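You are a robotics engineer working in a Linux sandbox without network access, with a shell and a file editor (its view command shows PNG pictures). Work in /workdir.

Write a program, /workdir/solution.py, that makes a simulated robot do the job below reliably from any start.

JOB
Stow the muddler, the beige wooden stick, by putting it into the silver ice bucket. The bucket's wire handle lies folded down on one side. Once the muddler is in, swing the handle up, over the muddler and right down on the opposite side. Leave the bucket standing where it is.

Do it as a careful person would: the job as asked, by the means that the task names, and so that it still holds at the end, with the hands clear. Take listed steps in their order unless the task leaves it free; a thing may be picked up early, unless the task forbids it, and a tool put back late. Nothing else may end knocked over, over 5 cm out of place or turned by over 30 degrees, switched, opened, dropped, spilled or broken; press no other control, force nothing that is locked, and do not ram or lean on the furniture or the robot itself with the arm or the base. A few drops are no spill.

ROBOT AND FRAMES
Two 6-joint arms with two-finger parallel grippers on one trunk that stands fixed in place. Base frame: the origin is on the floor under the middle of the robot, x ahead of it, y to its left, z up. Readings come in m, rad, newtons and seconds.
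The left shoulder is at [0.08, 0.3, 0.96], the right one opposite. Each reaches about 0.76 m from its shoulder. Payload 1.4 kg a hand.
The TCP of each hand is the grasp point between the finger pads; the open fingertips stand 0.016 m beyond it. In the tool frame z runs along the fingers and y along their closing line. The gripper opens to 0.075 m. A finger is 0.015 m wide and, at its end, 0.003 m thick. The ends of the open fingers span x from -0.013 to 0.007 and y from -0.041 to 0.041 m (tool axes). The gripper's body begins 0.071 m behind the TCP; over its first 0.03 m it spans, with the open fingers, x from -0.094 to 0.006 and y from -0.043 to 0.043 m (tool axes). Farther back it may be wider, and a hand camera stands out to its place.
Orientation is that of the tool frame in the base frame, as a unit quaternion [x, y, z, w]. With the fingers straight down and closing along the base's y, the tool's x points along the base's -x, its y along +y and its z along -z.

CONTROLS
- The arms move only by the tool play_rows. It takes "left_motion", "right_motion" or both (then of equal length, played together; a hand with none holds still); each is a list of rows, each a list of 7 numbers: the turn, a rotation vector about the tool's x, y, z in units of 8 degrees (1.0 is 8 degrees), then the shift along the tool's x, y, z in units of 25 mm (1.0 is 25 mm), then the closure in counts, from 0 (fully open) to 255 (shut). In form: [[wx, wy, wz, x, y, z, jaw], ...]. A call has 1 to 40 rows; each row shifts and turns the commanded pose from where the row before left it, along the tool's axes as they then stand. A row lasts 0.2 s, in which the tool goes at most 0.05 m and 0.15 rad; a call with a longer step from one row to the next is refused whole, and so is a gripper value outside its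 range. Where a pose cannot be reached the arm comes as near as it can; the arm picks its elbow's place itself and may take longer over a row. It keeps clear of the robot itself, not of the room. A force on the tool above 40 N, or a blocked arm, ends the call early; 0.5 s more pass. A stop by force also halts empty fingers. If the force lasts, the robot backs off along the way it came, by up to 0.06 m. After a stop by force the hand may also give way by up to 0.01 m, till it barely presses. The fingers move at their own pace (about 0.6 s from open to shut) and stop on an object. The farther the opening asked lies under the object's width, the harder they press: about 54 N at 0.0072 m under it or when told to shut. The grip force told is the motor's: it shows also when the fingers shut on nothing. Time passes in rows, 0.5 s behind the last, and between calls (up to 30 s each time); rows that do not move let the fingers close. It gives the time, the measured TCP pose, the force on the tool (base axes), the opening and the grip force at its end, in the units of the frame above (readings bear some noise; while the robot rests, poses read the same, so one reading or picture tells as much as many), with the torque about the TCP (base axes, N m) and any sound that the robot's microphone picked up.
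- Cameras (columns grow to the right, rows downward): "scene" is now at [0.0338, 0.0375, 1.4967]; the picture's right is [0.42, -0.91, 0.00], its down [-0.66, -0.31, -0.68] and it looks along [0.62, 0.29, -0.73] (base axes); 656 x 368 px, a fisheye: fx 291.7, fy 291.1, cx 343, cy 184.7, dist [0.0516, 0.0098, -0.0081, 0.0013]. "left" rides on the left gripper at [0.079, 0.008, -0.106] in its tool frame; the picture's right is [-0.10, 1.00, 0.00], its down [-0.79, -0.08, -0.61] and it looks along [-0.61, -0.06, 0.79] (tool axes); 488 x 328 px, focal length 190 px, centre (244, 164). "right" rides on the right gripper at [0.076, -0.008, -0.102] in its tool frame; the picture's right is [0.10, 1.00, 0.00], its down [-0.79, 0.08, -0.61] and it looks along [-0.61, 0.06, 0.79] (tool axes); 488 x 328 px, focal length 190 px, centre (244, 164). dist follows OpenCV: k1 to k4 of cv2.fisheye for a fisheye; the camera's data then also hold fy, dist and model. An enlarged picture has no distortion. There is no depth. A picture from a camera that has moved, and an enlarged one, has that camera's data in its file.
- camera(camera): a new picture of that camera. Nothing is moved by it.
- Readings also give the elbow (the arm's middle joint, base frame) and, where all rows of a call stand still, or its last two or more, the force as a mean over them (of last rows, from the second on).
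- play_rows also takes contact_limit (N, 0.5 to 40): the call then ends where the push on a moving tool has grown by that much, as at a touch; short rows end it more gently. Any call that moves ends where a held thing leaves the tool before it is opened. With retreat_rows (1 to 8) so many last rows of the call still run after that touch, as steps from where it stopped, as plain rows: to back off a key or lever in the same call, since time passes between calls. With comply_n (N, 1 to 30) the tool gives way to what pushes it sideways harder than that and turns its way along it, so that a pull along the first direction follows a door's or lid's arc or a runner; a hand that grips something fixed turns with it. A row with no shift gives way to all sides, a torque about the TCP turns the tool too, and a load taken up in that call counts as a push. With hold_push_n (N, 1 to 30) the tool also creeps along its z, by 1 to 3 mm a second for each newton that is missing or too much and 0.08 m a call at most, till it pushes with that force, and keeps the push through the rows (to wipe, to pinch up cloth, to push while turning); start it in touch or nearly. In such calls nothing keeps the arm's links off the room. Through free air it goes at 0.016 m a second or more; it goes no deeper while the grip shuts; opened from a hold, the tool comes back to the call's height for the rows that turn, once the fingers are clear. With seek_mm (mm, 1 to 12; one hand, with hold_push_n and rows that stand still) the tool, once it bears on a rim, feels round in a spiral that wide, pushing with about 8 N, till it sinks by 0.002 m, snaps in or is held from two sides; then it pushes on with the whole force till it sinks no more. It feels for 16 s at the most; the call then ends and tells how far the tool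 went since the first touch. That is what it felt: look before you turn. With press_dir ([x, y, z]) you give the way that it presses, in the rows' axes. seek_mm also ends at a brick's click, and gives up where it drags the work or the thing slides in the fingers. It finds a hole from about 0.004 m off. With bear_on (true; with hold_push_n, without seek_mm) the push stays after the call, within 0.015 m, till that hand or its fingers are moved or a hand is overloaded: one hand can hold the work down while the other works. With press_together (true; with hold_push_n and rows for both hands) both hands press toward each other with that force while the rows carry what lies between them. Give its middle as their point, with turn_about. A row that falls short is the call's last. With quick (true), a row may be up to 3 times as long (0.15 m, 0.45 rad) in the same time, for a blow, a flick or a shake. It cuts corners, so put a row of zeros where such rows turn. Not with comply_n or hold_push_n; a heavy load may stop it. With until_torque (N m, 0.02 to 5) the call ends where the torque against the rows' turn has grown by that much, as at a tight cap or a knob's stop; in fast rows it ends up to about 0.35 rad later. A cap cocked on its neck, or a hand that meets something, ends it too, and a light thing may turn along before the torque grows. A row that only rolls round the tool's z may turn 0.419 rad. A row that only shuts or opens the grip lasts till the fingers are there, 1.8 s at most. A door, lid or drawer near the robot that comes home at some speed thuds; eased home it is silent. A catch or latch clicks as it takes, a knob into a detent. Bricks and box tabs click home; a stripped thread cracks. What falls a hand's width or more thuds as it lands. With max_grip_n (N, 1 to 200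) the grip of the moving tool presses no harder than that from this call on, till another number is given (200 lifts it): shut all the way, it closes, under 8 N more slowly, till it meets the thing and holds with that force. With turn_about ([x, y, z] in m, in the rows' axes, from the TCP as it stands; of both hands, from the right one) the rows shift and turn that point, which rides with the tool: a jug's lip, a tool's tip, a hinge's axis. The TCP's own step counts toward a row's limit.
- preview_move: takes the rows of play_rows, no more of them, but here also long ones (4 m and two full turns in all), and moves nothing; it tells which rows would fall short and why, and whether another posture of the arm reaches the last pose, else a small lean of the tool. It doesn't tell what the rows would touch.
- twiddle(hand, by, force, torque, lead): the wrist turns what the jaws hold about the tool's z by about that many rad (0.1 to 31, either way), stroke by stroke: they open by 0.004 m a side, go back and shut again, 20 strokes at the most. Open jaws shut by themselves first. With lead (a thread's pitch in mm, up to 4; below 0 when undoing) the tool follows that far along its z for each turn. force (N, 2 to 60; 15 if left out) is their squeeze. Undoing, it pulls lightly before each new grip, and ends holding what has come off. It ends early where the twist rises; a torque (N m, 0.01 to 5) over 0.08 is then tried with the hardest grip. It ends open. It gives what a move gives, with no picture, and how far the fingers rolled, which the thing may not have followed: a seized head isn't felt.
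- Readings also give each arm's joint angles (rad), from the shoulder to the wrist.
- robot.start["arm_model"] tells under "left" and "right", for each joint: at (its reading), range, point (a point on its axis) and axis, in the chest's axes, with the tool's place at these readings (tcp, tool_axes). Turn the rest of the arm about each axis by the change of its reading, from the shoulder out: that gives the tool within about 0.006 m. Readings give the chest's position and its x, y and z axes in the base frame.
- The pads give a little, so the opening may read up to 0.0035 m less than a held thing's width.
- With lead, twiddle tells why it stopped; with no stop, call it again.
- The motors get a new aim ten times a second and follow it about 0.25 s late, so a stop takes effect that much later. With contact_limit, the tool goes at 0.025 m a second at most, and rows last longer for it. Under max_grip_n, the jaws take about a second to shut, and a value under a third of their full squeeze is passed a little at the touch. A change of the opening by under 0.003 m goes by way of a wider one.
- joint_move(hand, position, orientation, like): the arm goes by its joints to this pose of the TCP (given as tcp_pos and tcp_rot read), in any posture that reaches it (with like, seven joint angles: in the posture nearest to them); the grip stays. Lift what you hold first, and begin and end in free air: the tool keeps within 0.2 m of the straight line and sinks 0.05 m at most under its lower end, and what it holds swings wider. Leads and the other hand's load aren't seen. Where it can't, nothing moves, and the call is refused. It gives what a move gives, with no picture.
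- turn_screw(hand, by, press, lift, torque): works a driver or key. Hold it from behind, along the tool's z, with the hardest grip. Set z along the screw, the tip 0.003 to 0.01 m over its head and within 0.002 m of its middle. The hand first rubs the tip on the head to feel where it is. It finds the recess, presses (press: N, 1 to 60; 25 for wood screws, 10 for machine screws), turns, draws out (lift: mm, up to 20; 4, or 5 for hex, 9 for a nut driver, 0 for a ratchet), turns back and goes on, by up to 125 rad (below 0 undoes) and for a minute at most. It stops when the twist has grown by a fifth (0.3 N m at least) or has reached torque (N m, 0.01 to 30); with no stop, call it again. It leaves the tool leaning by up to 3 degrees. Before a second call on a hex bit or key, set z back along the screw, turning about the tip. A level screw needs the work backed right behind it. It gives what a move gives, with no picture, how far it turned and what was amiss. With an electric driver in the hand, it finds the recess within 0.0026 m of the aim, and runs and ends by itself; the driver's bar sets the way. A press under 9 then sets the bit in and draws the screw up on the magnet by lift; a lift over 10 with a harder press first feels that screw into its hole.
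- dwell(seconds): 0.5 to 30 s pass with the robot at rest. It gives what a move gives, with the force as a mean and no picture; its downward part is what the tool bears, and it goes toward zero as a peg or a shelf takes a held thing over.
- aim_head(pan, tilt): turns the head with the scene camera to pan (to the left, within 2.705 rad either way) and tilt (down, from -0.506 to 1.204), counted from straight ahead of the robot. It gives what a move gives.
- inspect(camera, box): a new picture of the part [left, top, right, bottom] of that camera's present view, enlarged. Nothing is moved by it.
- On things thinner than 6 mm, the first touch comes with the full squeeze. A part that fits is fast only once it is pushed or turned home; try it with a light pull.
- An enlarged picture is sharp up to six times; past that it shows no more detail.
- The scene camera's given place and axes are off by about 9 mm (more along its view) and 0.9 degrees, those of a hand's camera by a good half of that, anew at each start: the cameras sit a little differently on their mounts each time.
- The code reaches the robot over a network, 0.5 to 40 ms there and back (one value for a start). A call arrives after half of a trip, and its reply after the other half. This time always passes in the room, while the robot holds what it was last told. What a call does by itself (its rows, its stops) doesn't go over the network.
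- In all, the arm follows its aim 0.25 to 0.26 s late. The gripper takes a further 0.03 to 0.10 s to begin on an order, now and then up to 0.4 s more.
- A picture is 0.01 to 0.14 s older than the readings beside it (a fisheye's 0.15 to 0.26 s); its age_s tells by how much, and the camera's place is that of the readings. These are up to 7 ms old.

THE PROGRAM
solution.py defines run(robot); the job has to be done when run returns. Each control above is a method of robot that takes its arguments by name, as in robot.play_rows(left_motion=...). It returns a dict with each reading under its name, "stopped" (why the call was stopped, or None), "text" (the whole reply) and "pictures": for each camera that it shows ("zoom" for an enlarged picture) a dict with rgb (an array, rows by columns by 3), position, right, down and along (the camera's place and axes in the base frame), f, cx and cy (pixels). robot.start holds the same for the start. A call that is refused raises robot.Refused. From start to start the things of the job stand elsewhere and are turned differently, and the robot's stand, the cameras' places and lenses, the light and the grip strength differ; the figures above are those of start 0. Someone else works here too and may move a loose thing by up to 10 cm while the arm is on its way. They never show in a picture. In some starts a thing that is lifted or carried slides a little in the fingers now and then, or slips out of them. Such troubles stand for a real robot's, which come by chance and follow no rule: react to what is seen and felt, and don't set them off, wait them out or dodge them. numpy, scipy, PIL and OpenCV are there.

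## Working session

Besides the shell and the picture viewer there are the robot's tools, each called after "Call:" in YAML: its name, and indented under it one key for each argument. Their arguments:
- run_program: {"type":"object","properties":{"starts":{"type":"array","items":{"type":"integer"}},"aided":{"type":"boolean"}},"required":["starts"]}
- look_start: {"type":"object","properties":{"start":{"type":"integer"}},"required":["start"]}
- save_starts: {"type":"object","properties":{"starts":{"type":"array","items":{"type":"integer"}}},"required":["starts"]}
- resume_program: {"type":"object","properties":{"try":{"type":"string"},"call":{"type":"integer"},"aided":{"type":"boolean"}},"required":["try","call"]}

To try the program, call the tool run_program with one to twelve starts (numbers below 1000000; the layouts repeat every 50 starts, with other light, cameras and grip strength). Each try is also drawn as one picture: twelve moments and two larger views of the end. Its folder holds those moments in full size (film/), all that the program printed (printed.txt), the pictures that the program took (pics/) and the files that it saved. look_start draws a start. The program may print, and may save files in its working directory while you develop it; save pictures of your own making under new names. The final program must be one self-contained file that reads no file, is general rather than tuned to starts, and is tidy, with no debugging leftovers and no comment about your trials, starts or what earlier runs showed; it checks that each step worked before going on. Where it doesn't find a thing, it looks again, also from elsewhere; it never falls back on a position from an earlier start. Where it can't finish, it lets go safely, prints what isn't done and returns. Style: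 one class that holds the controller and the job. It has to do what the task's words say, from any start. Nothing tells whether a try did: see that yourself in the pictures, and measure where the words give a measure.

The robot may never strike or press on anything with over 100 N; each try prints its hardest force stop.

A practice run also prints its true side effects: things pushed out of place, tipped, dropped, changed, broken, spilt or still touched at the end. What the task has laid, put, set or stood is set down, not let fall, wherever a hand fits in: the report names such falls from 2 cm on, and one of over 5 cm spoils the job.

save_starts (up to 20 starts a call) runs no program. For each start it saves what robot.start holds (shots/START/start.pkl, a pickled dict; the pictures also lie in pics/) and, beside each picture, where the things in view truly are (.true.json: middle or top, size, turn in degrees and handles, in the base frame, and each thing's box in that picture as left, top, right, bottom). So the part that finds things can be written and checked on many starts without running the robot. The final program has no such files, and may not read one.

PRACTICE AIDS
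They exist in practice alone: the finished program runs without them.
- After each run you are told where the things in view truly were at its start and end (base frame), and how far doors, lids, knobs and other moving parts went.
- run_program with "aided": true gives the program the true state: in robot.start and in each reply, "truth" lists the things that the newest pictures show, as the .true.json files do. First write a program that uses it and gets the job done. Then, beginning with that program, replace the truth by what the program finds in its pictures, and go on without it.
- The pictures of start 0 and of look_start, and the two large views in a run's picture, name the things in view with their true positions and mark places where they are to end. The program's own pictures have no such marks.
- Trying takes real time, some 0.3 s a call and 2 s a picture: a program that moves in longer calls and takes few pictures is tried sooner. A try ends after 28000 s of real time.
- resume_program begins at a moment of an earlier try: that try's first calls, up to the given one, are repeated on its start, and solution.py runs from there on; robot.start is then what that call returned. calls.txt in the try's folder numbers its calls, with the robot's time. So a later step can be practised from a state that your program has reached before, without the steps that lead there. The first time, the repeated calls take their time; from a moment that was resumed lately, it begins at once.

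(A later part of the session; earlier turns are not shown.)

Call:
run_program:
  starts: [280,264,251,252,254,256,258,260,262,266,268,270]

```text
start 280: the program ran to its end; ended at 273 s after 106 calls; force stops 0; side effects: none; picture: runs/053_start280/film.png
truly, at the start (base frame, m): muddler middle [0.632, -0.047, 0.834], turned 171.0 degrees; ice bucket middle [0.622, 0.208, 0.915], turned -144.0 degrees; ice bucket handle middle [0.585, 0.26, 0.987], turned to 93.0 degrees (shut 93.0, open -93.0); jigger middle [0.83, -0.285, 0.864], turned -90.0 degrees; top tool unit drawer middle [0.78, -0.172, 0.692], slid to 0.0 (shut 0.0, open 0.475)
truly, at the end (base frame, m): ice bucket middle [0.623, 0.207, 0.915], turned -144.0 degrees; ice bucket handle middle [0.661, 0.156, 0.987], turned to -93.0 degrees (shut 93.0, open -93.0); shot glass middle [0.835, 0.48, 0.85], turned -90.0 degrees; tumbler middle [0.845, -0.4, 0.866], turned -90.0 degrees; jigger middle [0.83, -0.285, 0.864], turned -90.0 degrees; shot glass middle [0.835, 0.56, 0.85], turned -90.0 degrees; tumbler middle [0.857, -0.52, 0.866], turned -90.0 degrees
truly, parts that move: ice bucket handle turns from 93 (shut) to -93 (open) degrees: 93 at the start, -93 to 93 on the way, -93 at the end; top tool unit drawer slides from 0 (shut) to 475 (open) mm: 0 at the start, 0 to 0 on the way, 0 at the end; second tool unit drawer slides from 0 (shut) to 475 (open) mm: 0 at the start, 0 to 0 on the way, 0 at the end; third tool unit drawer slides from 0 (shut) to 475 (open) mm: 0 at the start, 0 to 0 on the way, 0 at the end
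Done: the muddler is in the bucket and the handle lies on the other side.

start 264: the program ran to its end; ended at 271 s after 98 calls; force stops 0; side effects: none; picture: runs/053_start264/film.png
truly, at the start (base frame, m): muddler middle [0.676, -0.216, 0.834], turned 117.0 degrees; ice bucket middle [0.615, 0.03, 0.915], turned -165.0 degrees; ice bucket handle middle [0.599, 0.092, 0.987], turned to 93.0 degrees (shut 93.0, open -93.0); jigger middle [0.83, -0.335, 0.864], turned -90.0 degrees; top tool unit drawer middle [0.78, -0.222, 0.692], slid to 0.0 (shut 0.0, open 0.475); bar spoon middle [0.805, -0.135, 0.824], turned -88.0 degrees
truly, at the end (base frame, m): ice bucket middle [0.614, 0.022, 0.915], turned -169.0 degrees; ice bucket handle middle [0.628, -0.04, 0.987], turned to -93.0 degrees (shut 93.0, open -93.0); jigger middle [0.83, -0.335, 0.864], turned -90.0 degrees; tumbler middle [0.845, -0.45, 0.866], turned -90.0 degrees; shot glass middle [0.835, 0.43, 0.85], turned -90.0 degrees; shot glass middle [0.835, 0.51, 0.85], turned -90.0 degrees
truly, parts that move: ice bucket handle turns from 93 (shut) to -93 (open) degrees: 93 at the start, -93 to 93 on the way, -93 at the end; top tool unit drawer slides from 0 (shut) to 475 (open) mm: 0 at the start, 0 to 0 on the way, 0 at the end; second tool unit drawer slides from 0 (shut) to 475 (open) mm: 0 at the start, 0 to 0 on the way, 0 at the end; third tool unit drawer slides from 0 (shut) to 475 (open) mm: 0 at the start, 0 to 0 on the way, 0 at the end
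Done: the muddler is in the bucket and the handle lies on the other side.

start 251: the program ran to its end; ended at 258 s after 99 calls; force stops 0; side effects: none; picture: runs/053_start251/film.png
truly, at the start (base frame, m): muddler middle [0.594, -0.121, 0.834], turned -5.0 degrees; ice bucket middle [0.605, 0.106, 0.915], turned -87.0 degrees; ice bucket handle middle [0.541, 0.104, 0.987], turned to 93.0 degrees (shut 93.0, open -93.0); cocktail cherry middle [0.779, 0.316, 0.833], turned -40.0 degrees; jigger middle [0.78, -0.285, 0.864], turned -90.0 degrees; garnish dish middle [0.795, 0.28, 0.835], turned -88.0 degrees; top tool unit drawer middle [0.73, -0.172, 0.692], slid to 0.0 (shut 0.0, open 0.475); tumbler middle [0.795, -0.4, 0.866], turned -90.0 degrees; bar spoon middle [0.755, -0.072, 0.824], turned -88.0 degrees; cocktail cherry middle [0.811, 0.35, 0.833], turned -90.0 degrees; shot glass middle [0.785, 0.48, 0.85], turned -90.0 degrees
truly, at the end (base frame, m): muddler middle [0.605, 0.107, 0.902], turned 180.0 degrees; ice bucket middle [0.607, 0.106, 0.915], turned -88.0 degrees; ice bucket handle middle [0.671, 0.11, 0.987], turned to -93.0 degrees (shut 93.0, open -93.0); shot glass middle [0.785, 0.48, 0.85], turned -90.0 degrees; cocktail cherry middle [0.779, 0.316, 0.833], turned -40.0 degrees; tumbler middle [0.795, -0.4, 0.866], turned -90.0 degrees; shot glass middle [0.785, 0.56, 0.85], turned -90.0 degrees; cocktail cherry middle [0.811, 0.35, 0.833], turned -90.0 degrees; jigger middle [0.78, -0.285, 0.864], turned -90.0 degrees; garnish dish middle [0.795, 0.28, 0.835], turned -88.0 degrees; tumbler middle [0.807, -0.52, 0.866], turned -90.0 degrees; cocktail cherry middle [0.811, 0.282, 0.833], turned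 10.0 degrees; tumbler middle [0.795, -0.64, 0.866], turned -90.0 degrees
truly, parts that move: ice bucket handle turns from 93 (shut) to -93 (open) degrees: 93 at the start, -93 to 93 on the way, -93 at the end; top tool unit drawer slides from 0 (shut) to 475 (open) mm: 0 at the start, 0 to 0 on the way, 0 at the end; second tool unit drawer slides from 0 (shut) to 475 (open) mm: 0 at the start, 0 to 0 on the way, 0 at the end; third tool unit drawer slides from 0 (shut) to 475 (open) mm: 0 at the start, 0 to 0 on the way, 0 at the end
Done: the muddler is in the bucket and the handle lies on the other side.

start 252: the program ran to its end; ended at 271 s after 107 calls; force stops 0; side effects: none; picture: runs/053_start252/film.png
truly, at the start (base frame, m): muddler middle [0.56, -0.212, 0.834], turned -131.0 degrees; ice bucket middle [0.495, 0.022, 0.915], turned 168.0 degrees; ice bucket handle middle [0.509, 0.084, 0.987], turned to 93.0 degrees (shut 93.0, open -93.0); jigger middle [0.68, -0.285, 0.864], turned -90.0 degrees; garnish dish middle [0.695, 0.28, 0.835], turned -88.0 degrees; tumbler middle [0.695, -0.4, 0.866], turned -90.0 degrees; top tool unit drawer middle [0.63, -0.172, 0.692], slid to 0.0 (shut 0.0, open 0.475); bar spoon middle [0.687, -0.04, 0.824], turned -88.0 degrees; tumbler middle [0.707, -0.52, 0.866], turned -90.0 degrees; shot glass middle [0.685, 0.56, 0.85], turned -90.0 degrees; second tool unit drawer middle [0.63, -0.172, 0.557], slid to 0.0 (shut 0.0, open 0.475)
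truly, at the end (base frame, m): muddler middle [0.488, 0.008, 0.904], turned 18.0 degrees; ice bucket middle [0.493, 0.01, 0.915], turned 176.0 degrees; ice bucket handle middle [0.49, -0.054, 0.987], turned to -93.0 degrees (shut 93.0, open -93.0); shot glass middle [0.685, 0.48, 0.85], turned -90.0 degrees; tumbler middle [0.695, -0.4, 0.866], turned -90.0 degrees; cocktail cherry middle [0.679, 0.316, 0.833], turned -40.0 degrees; jigger middle [0.68, -0.285, 0.864], turned -90.0 degrees; tumbler middle [0.707, -0.52, 0.866], turned -90.0 degrees; shot glass middle [0.685, 0.56, 0.85], turned -90.0 degrees; cocktail cherry middle [0.711, 0.35, 0.833], turned -90.0 degrees; garnish dish middle [0.695, 0.28, 0.835], turned -88.0 degrees; tumbler middle [0.695, -0.64, 0.866], turned -90.0 degrees; cocktail cherry middle [0.711, 0.214, 0.833], turned 110.0 degrees; top tool unit drawer middle [0.63, -0.172, 0.692], slid to 0.0 (shut 0.0, open 0.475)
truly, parts that move: ice bucket handle turns from 93 (shut) to -93 (open) degrees: 93 at the start, -93 to 93 on the way, -93 at the end; top tool unit drawer slides from 0 (shut) to 475 (open) mm: 0 at the start, 0 to 0 on the way, 0 at the end; second tool unit drawer slides from 0 (shut) to 475 (open) mm: 0 at the start, 0 to 0 on the way, 0 at the end; third tool unit drawer slides from 0 (shut) to 475 (open) mm: 0 at the start, 0 to 0 on the way, 0 at the end
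Done: the muddler is in the bucket and the handle lies on the other side.

start 254: the program ran to its end; ended at 263 s after 97 calls; force stops 0; side effects: none; picture: runs/053_start254/film.png
truly, at the start (base frame, m): muddler middle [0.553, -0.268, 0.834], turned -47.0 degrees; ice bucket middle [0.57, 0.088, 0.915], turned -90.0 degrees; ice bucket handle middle [0.506, 0.089, 0.987], turned to 93.0 degrees (shut 93.0, open -93.0); jigger middle [0.78, -0.235, 0.864], turned -90.0 degrees; garnish dish middle [0.795, 0.33, 0.835], turned -88.0 degrees; tumbler middle [0.795, -0.35, 0.866], turned -90.0 degrees; top tool unit drawer middle [0.73, -0.122, 0.692], slid to 0.0 (shut 0.0, open 0.475); bar spoon middle [0.755, -0.052, 0.824], turned -88.0 degrees; tumbler middle [0.807, -0.47, 0.866], turned -90.0 degrees
truly, at the end (base frame, m): muddler middle [0.569, 0.081, 0.902], turned -175.0 degrees; ice bucket middle [0.571, 0.088, 0.915], turned -90.0 degrees; ice bucket handle middle [0.635, 0.089, 0.987], turned to -93.0 degrees (shut 93.0, open -93.0); shot glass middle [0.785, 0.53, 0.85], turned -90.0 degrees; tumbler middle [0.795, -0.35, 0.866], turned -90.0 degrees; cocktail cherry middle [0.779, 0.298, 0.833], turned 60.0 degrees; tumbler middle [0.807, -0.47, 0.866], turned -90.0 degrees; garnish dish middle [0.795, 0.33, 0.835], turned -88.0 degrees; cocktail cherry middle [0.811, 0.332, 0.833], turned 10.0 degrees; tumbler middle [0.795, -0.59, 0.866], turned -90.0 degrees; shot glass middle [0.785, 0.61, 0.85], turned -90.0 degrees; jigger middle [0.78, -0.235, 0.864], turned -90.0 degrees; cocktail cherry middle [0.811, 0.264, 0.833], turned 110.0 degrees
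truly, parts that move: ice bucket handle turns from 93 (shut) to -93 (open) degrees: 93 at the start, -93 to 93 on the way, -93 at the end; top tool unit drawer slides from 0 (shut) to 475 (open) mm: 0 at the start, 0 to 0 on the way, 0 at the end; second tool unit drawer slides from 0 (shut) to 475 (open) mm: 0 at the start, 0 to 0 on the way, 0 at the end
Done: the muddler is in the bucket and the handle lies on the other side.

start 256: the program ran to its end; ended at 261 s after 96 calls; force stops 0; side effects: none; picture: runs/053_start256/film.png
truly, at the start (base frame, m): muddler middle [0.561, -0.221, 0.834], turned 124.0 degrees; ice bucket middle [0.578, 0.186, 0.915], turned -41.0 degrees; ice bucket handle middle [0.535, 0.139, 0.987], turned to 93.0 degrees (shut 93.0, open -93.0); jigger middle [0.78, -0.285, 0.864], turned -90.0 degrees; garnish dish middle [0.795, 0.28, 0.835], turned -88.0 degrees; top tool unit drawer middle [0.73, -0.172, 0.692], slid to 0.0 (shut 0.0, open 0.475); tumbler middle [0.795, -0.4, 0.866], turned -90.0 degrees; cocktail cherry middle [0.811, 0.282, 0.833], turned 10.0 degrees; shot glass middle [0.785, 0.48, 0.85], turned -90.0 degrees
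truly, at the end (base frame, m): ice bucket middle [0.581, 0.191, 0.915], turned -37.0 degrees; ice bucket handle middle [0.619, 0.243, 0.987], turned to -93.0 degrees (shut 93.0, open -93.0); shot glass middle [0.785, 0.48, 0.85], turned -90.0 degrees; tumbler middle [0.795, -0.4, 0.866], turned -90.0 degrees; jigger middle [0.78, -0.285, 0.864], turned -90.0 degrees; shot glass middle [0.785, 0.56, 0.85], turned -90.0 degrees; tumbler middle [0.807, -0.52, 0.866], turned -90.0 degrees; garnish dish middle [0.795, 0.28, 0.835], turned -88.0 degrees; cocktail cherry middle [0.811, 0.282, 0.833], turned 10.0 degrees; tumbler middle [0.795, -0.64, 0.866], turned -90.0 degrees
truly, parts that move: ice bucket handle turns from 93 (shut) to -93 (open) degrees: 93 at the start, -93 to 93 on the way, -93 at the end; top tool unit drawer slides from 0 (shut) to 475 (open) mm: 0 at the start, 0 to 0 on the way, 0 at the end; second tool unit drawer slides from 0 (shut) to 475 (open) mm: 0 at the start, 0 to 0 on the way, 0 at the end
Done: the muddler is in the bucket and the handle lies on the other side.

start 258: the program ran to its end; ended at 295 s after 103 calls; force stops 0; side effects: none; picture: runs/053_start258/film.png
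truly, at the start (base frame, m): muddler middle [0.581, -0.199, 0.834], turned -68.0 degrees; ice bucket middle [0.606, 0.161, 0.915], turned -80.0 degrees; ice bucket handle middle [0.543, 0.151, 0.987], turned to 93.0 degrees (shut 93.0, open -93.0); jigger middle [0.83, -0.235, 0.864], turned -90.0 degrees
truly, at the end (base frame, m): muddler middle [0.606, 0.161, 0.902], turned -172.0 degrees; ice bucket middle [0.609, 0.162, 0.915], turned -80.0 degrees; ice bucket handle middle [0.671, 0.174, 0.987], turned to -93.0 degrees (shut 93.0, open -93.0); cocktail cherry middle [0.829, 0.366, 0.833], turned -40.0 degrees; shot glass middle [0.835, 0.53, 0.85], turned -90.0 degrees; tumbler middle [0.845, -0.35, 0.866], turned -90.0 degrees; garnish dish middle [0.845, 0.33, 0.835], turned -88.0 degrees
truly, parts that move: ice bucket handle turns from 93 (shut) to -93 (open) degrees: 93 at the start, -93 to 93 on the way, -93 at the end; top tool unit drawer slides from 0 (shut) to 475 (open) mm: 0 at the start, 0 to 0 on the way, 0 at the end; second tool unit drawer slides from 0 (shut) to 475 (open) mm: 0 at the start, 0 to 0 on the way, 0 at the end
Done: the muddler is in the bucket and the handle lies on the other side.

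start 260: the program ran to its end; ended at 252 s after 96 calls; force stops 0; side effects: none; picture: runs/053_start260/film.png
truly, at the start (base frame, m): muddler middle [0.589, -0.2, 0.834], turned 7.0 degrees; ice bucket middle [0.581, 0.099, 0.915], turned -44.0 degrees; ice bucket handle middle [0.536, 0.054, 0.987], turned to 93.0 degrees (shut 93.0, open -93.0); jigger middle [0.78, -0.335, 0.864], turned -90.0 degrees; top tool unit drawer middle [0.73, -0.222, 0.692], slid to 0.0 (shut 0.0, open 0.475); garnish dish middle [0.795, 0.23, 0.835], turned -88.0 degrees; shot glass middle [0.785, 0.43, 0.85], turned -90.0 degrees; tumbler middle [0.795, -0.45, 0.866], turned -90.0 degrees; bar spoon middle [0.755, -0.033, 0.824], turned -88.0 degrees; shot glass middle [0.785, 0.51, 0.85], turned -90.0 degrees
truly, at the end (base frame, m): muddler middle [0.579, 0.098, 0.902], turned 174.0 degrees; ice bucket middle [0.581, 0.102, 0.915], turned -43.0 degrees; ice bucket handle middle [0.624, 0.149, 0.987], turned to -93.0 degrees (shut 93.0, open -93.0); jigger middle [0.78, -0.335, 0.864], turned -90.0 degrees; tumbler middle [0.795, -0.45, 0.866], turned -90.0 degrees; ice cube middle [0.55, 0.131, 0.836], turned 144.0 degrees; ice cube middle [0.592, 0.144, 0.836], turned 84.0 degrees; shot glass middle [0.785, 0.43, 0.85], turned -90.0 degrees; shot glass middle [0.785, 0.51, 0.85], turned -90.0 degrees; ice cube middle [0.541, 0.089, 0.836], turned -156.0 degrees; ice cube middle [0.582, 0.102, 0.836], turned -36.0 degrees; ice cube middle [0.62, 0.12, 0.836], turned 23.0 degrees; tumbler middle [0.807, -0.57, 0.866], turned -90.0 degrees; cocktail cherry middle [0.779, 0.266, 0.833], turned -40.0 degrees; cocktail cherry middle [0.811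, 0.3, 0.833], turned -90.0 degrees; ice cube middle [0.572, 0.06, 0.836], turned -96.0 degrees
truly, parts that move: ice bucket handle turns from 93 (shut) to -93 (open) degrees: 93 at the start, -93 to 93 on the way, -93 at the end; top tool unit drawer slides from 0 (shut) to 475 (open) mm: 0 at the start, 0 to 0 on the way, 0 at the end; second tool unit drawer slides from 0 (shut) to 475 (open) mm: 0 at the start, 0 to 0 on the way, 0 at the end; third tool unit drawer slides from 0 (shut) to 475 (open) mm: 0 at the start, 0 to 0 on the way, 0 at the end
Done: the muddler is in the bucket and the handle lies on the other side.

start 262: the program ran to its end; ended at 290 s after 122 calls; force stops 0; side effects: none; picture: runs/053_start262/film.png
truly, at the start (base frame, m): muddler middle [0.602, -0.274, 0.834], turned 1.0 degrees; ice bucket middle [0.613, 0.081, 0.915], turned -100.0 degrees; ice bucket handle middle [0.55, 0.093, 0.987], turned to 93.0 degrees (shut 93.0, open -93.0); jigger middle [0.78, -0.285, 0.864], turned -90.0 degrees; garnish dish middle [0.795, 0.28, 0.835], turned -88.0 degrees; bar spoon middle [0.755, -0.096, 0.824], turned -88.0 degrees; top tool unit drawer middle [0.73, -0.172, 0.692], slid to 0.0 (shut 0.0, open 0.475); tumbler middle [0.795, -0.4, 0.866], turned -90.0 degrees; shot glass middle [0.785, 0.48, 0.85], turned -90.0 degrees
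truly, at the end (base frame, m): muddler middle [0.614, 0.079, 0.902], turned 169.0 degrees; ice bucket middle [0.616, 0.081, 0.915], turned -100.0 degrees; ice bucket handle middle [0.68, 0.071, 0.987], turned to -93.0 degrees (shut 93.0, open -93.0); shot glass middle [0.785, 0.48, 0.85], turned -90.0 degrees; tumbler middle [0.795, -0.4, 0.866], turned -90.0 degrees; jigger middle [0.78, -0.285, 0.864], turned -90.0 degrees; cocktail cherry middle [0.779, 0.316, 0.833], turned -40.0 degrees; shot glass middle [0.785, 0.56, 0.85], turned -90.0 degrees; tumbler middle [0.807, -0.52, 0.866], turned -90.0 degrees; cocktail cherry middle [0.779, 0.248, 0.833], turned 60.0 degrees; garnish dish middle [0.795, 0.28, 0.835], turned -88.0 degrees; cocktail cherry middle [0.811, 0.282, 0.833], turned 10.0 degrees; tumbler middle [0.795, -0.64, 0.866], turned -90.0 degrees
truly, parts that move: ice bucket handle turns from 93 (shut) to -93 (open) degrees: 93 at the start, -93 to 93 on the way, -93 at the end; top tool unit drawer slides from 0 (shut) to 475 (open) mm: 0 at the start, 0 to 0 on the way, 0 at the end; second tool unit drawer slides from 0 (shut) to 475 (open) mm: 0 at the start, 0 to 0 on the way, 0 at the end; third tool unit drawer slides from 0 (shut) to 475 (open) mm: 0 at the start, 0 to 0 on the way, 0 at the end
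Done: the muddler is in the bucket and the handle lies on the other side.

start 266: the program ran to its end; ended at 263 s after 98 calls; force stops 0; side effects: none; picture: runs/053_start266/film.png
truly, at the start (base frame, m): muddler middle [0.565, -0.074, 0.834], turned -157.0 degrees; ice bucket middle [0.591, 0.211, 0.915], turned -72.0 degrees; ice bucket handle middle [0.53, 0.192, 0.987], turned to 93.0 degrees (shut 93.0, open -93.0); jigger middle [0.78, -0.235, 0.864], turned -90.0 degrees; garnish dish middle [0.795, 0.33, 0.835], turned -88.0 degrees; tumbler middle [0.795, -0.35, 0.866], turned -90.0 degrees; cocktail cherry middle [0.811, 0.332, 0.833], turned 10.0 degrees; top tool unit drawer middle [0.73, -0.122, 0.692], slid to 0.0 (shut 0.0, open 0.475); tumbler middle [0.807, -0.47, 0.866], turned -90.0 degrees
truly, at the end (base frame, m): muddler middle [0.589, 0.209, 0.905], turned 18.0 degrees; ice bucket middle [0.593, 0.212, 0.915], turned -73.0 degrees; ice bucket handle middle [0.654, 0.232, 0.987], turned to -93.0 degrees (shut 93.0, open -93.0); shot glass middle [0.785, 0.53, 0.85], turned -90.0 degrees; tumbler middle [0.795, -0.35, 0.866], turned -90.0 degrees; tumbler middle [0.807, -0.47, 0.866], turned -90.0 degrees; garnish dish middle [0.795, 0.33, 0.835], turned -88.0 degrees; cocktail cherry middle [0.811, 0.4, 0.833], turned -90.0 degrees; shot glass middle [0.785, 0.61, 0.85], turned -90.0 degrees; tumbler middle [0.795, -0.59, 0.866], turned -90.0 degrees; jigger middle [0.78, -0.235, 0.864], turned -90.0 degrees
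truly, parts that move: ice bucket handle turns from 93 (shut) to -93 (open) degrees: 93 at the start, -93 to 93 on the way, -93 at the end; top tool unit drawer slides from 0 (shut) to 475 (open) mm: 0 at the start, 0 to 0 on the way, 0 at the end; second tool unit drawer slides from 0 (shut) to 475 (open) mm: 0 at the start, 0 to 0 on the way, 0 at the end
Done: the muddler is in the bucket and the handle lies on the other side.

start 268: the program ran to its end; ended at 274 s after 100 calls; force stops 0; side effects: none; picture: runs/053_start268/film.png
truly, at the start (base frame, m): muddler middle [0.623, -0.181, 0.834], turned 137.0 degrees; ice bucket middle [0.606, 0.082, 0.915], turned -94.0 degrees; ice bucket handle middle [0.542, 0.087, 0.987], turned to 93.0 degrees (shut 93.0, open -93.0); jigger middle [0.78, -0.285, 0.864], turned -90.0 degrees; garnish dish middle [0.795, 0.28, 0.835], turned -88.0 degrees; bar spoon middle [0.755, -0.096, 0.824], turned -88.0 degrees; top tool unit drawer middle [0.73, -0.172, 0.692], slid to 0.0 (shut 0.0, open 0.475); tumbler middle [0.795, -0.4, 0.866], turned -90.0 degrees; shot glass middle [0.785, 0.48, 0.85], turned -90.0 degrees
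truly, at the end (base frame, m): muddler middle [0.606, 0.083, 0.904], turned -4.0 degrees; ice bucket middle [0.611, 0.082, 0.915], turned -94.0 degrees; ice bucket handle middle [0.675, 0.079, 0.987], turned to -93.0 degrees (shut 93.0, open -93.0); shot glass middle [0.785, 0.48, 0.85], turned -90.0 degrees; tumbler middle [0.795, -0.4, 0.866], turned -90.0 degrees; cocktail cherry middle [0.779, 0.316, 0.833], turned -40.0 degrees; shot glass middle [0.785, 0.56, 0.85], turned -90.0 degrees; jigger middle [0.78, -0.285, 0.864], turned -90.0 degrees; tumbler middle [0.807, -0.52, 0.866], turned -90.0 degrees; cocktail cherry middle [0.779, 0.248, 0.833], turned 60.0 degrees; garnish dish middle [0.795, 0.28, 0.835], turned -88.0 degrees; cocktail cherry middle [0.811, 0.282, 0.833], turned 10.0 degrees; tumbler middle [0.795, -0.64, 0.866], turned -90.0 degrees
truly, parts that move: ice bucket handle turns from 93 (shut) to -93 (open) degrees: 93 at the start, -93 to 93 on the way, -93 at the end; top tool unit drawer slides from 0 (shut) to 475 (open) mm: 0 at the start, 0 to 0 on the way, 0 at the end; second tool unit drawer slides from 0 (shut) to 475 (open) mm: 0 at the start, 0 to 0 on the way, 0 at the end; third tool unit drawer slides from 0 (shut) to 475 (open) mm: 0 at the start, 0 to 0 on the way, 0 at the end
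Done: the muddler is in the bucket and the handle lies on the other side.

start 270: the program ran to its end; ended at 267 s after 99 calls; force stops 0; side effects: none; picture: runs/053_start270/film.png
truly, at the start (base frame, m): muddler middle [0.695, -0.165, 0.834], turned -65.0 degrees; ice bucket middle [0.602, 0.144, 0.915], turned -85.0 degrees; ice bucket handle middle [0.538, 0.139, 0.987], turned to 93.0 degrees (shut 93.0, open -93.0); jigger middle [0.83, -0.235, 0.864], turned -90.0 degrees
truly, at the end (base frame, m): muddler middle [0.602, 0.144, 0.902], turned -174.0 degrees; ice bucket middle [0.605, 0.144, 0.915], turned -85.0 degrees; ice bucket handle middle [0.668, 0.151, 0.987], turned to -93.0 degrees (shut 93.0, open -93.0); cocktail cherry middle [0.829, 0.366, 0.833], turned -40.0 degrees; shot glass middle [0.835, 0.53, 0.85], turned -90.0 degrees; garnish dish middle [0.845, 0.33, 0.835], turned -88.0 degrees; cocktail cherry middle [0.861, 0.4, 0.833], turned -90.0 degrees; cocktail cherry middle [0.861, 0.332, 0.833], turned 10.0 degrees
truly, parts that move: ice bucket handle turns from 93 (shut) to -93 (open) degrees: 93 at the start, -93 to 93 on the way, -93 at the end; top tool unit drawer slides from 0 (shut) to 475 (open) mm: 0 at the start, 0 to 0 on the way, 0 at the end; second tool unit drawer slides from 0 (shut) to 475 (open) mm: 0 at the start, 0 to 0 on the way, 0 at the end; third tool unit drawer slides from 0 (shut) to 475 (open) mm: 0 at the start, 0 to 0 on the way, 0 at the end
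Done: the muddler is in the bucket and the handle lies on the other side.
```

```bash
cd /workdir; cat > inside2.py <<'E'
# the hand picture that looks most steeply down into the bucket, after the muddler was let go
import sys,glob,json,numpy as np
from PIL import Image,ImageDraw
ims=[]
for a in sys.argv[1:]:
    d='runs/'+a; F=sorted(glob.glob(d+'/pics/*_left.json')); Z=sorted(glob.glob(d+'/pics/*_zoom.json'))
    n=lambda f:int(f.split('/')[-1].split('_')[0])
    # the last hand picture before the second-last head zoom
    f=[f for f in F if n(f)<n(Z[-2])][-1]
    im=Image.open(f[:-4]+'png').convert('RGB'); ImageDraw.Draw(im).text((4,4),a+' '+f.split('/')[-1],fill=(255,0,255)); ims.append(im)
W=Image.new('RGB',(488*min(3,len(ims)),328*((len(ims)+2)//3)))
for k,i in enumerate(ims): W.paste(i,(k%3*488,k//3*328))
W.save('o.png')
E
python3 inside2.py 053_start280 053_start264 053_start256 050_start214 050_start226 050_start247
```

```text
(no output)
```

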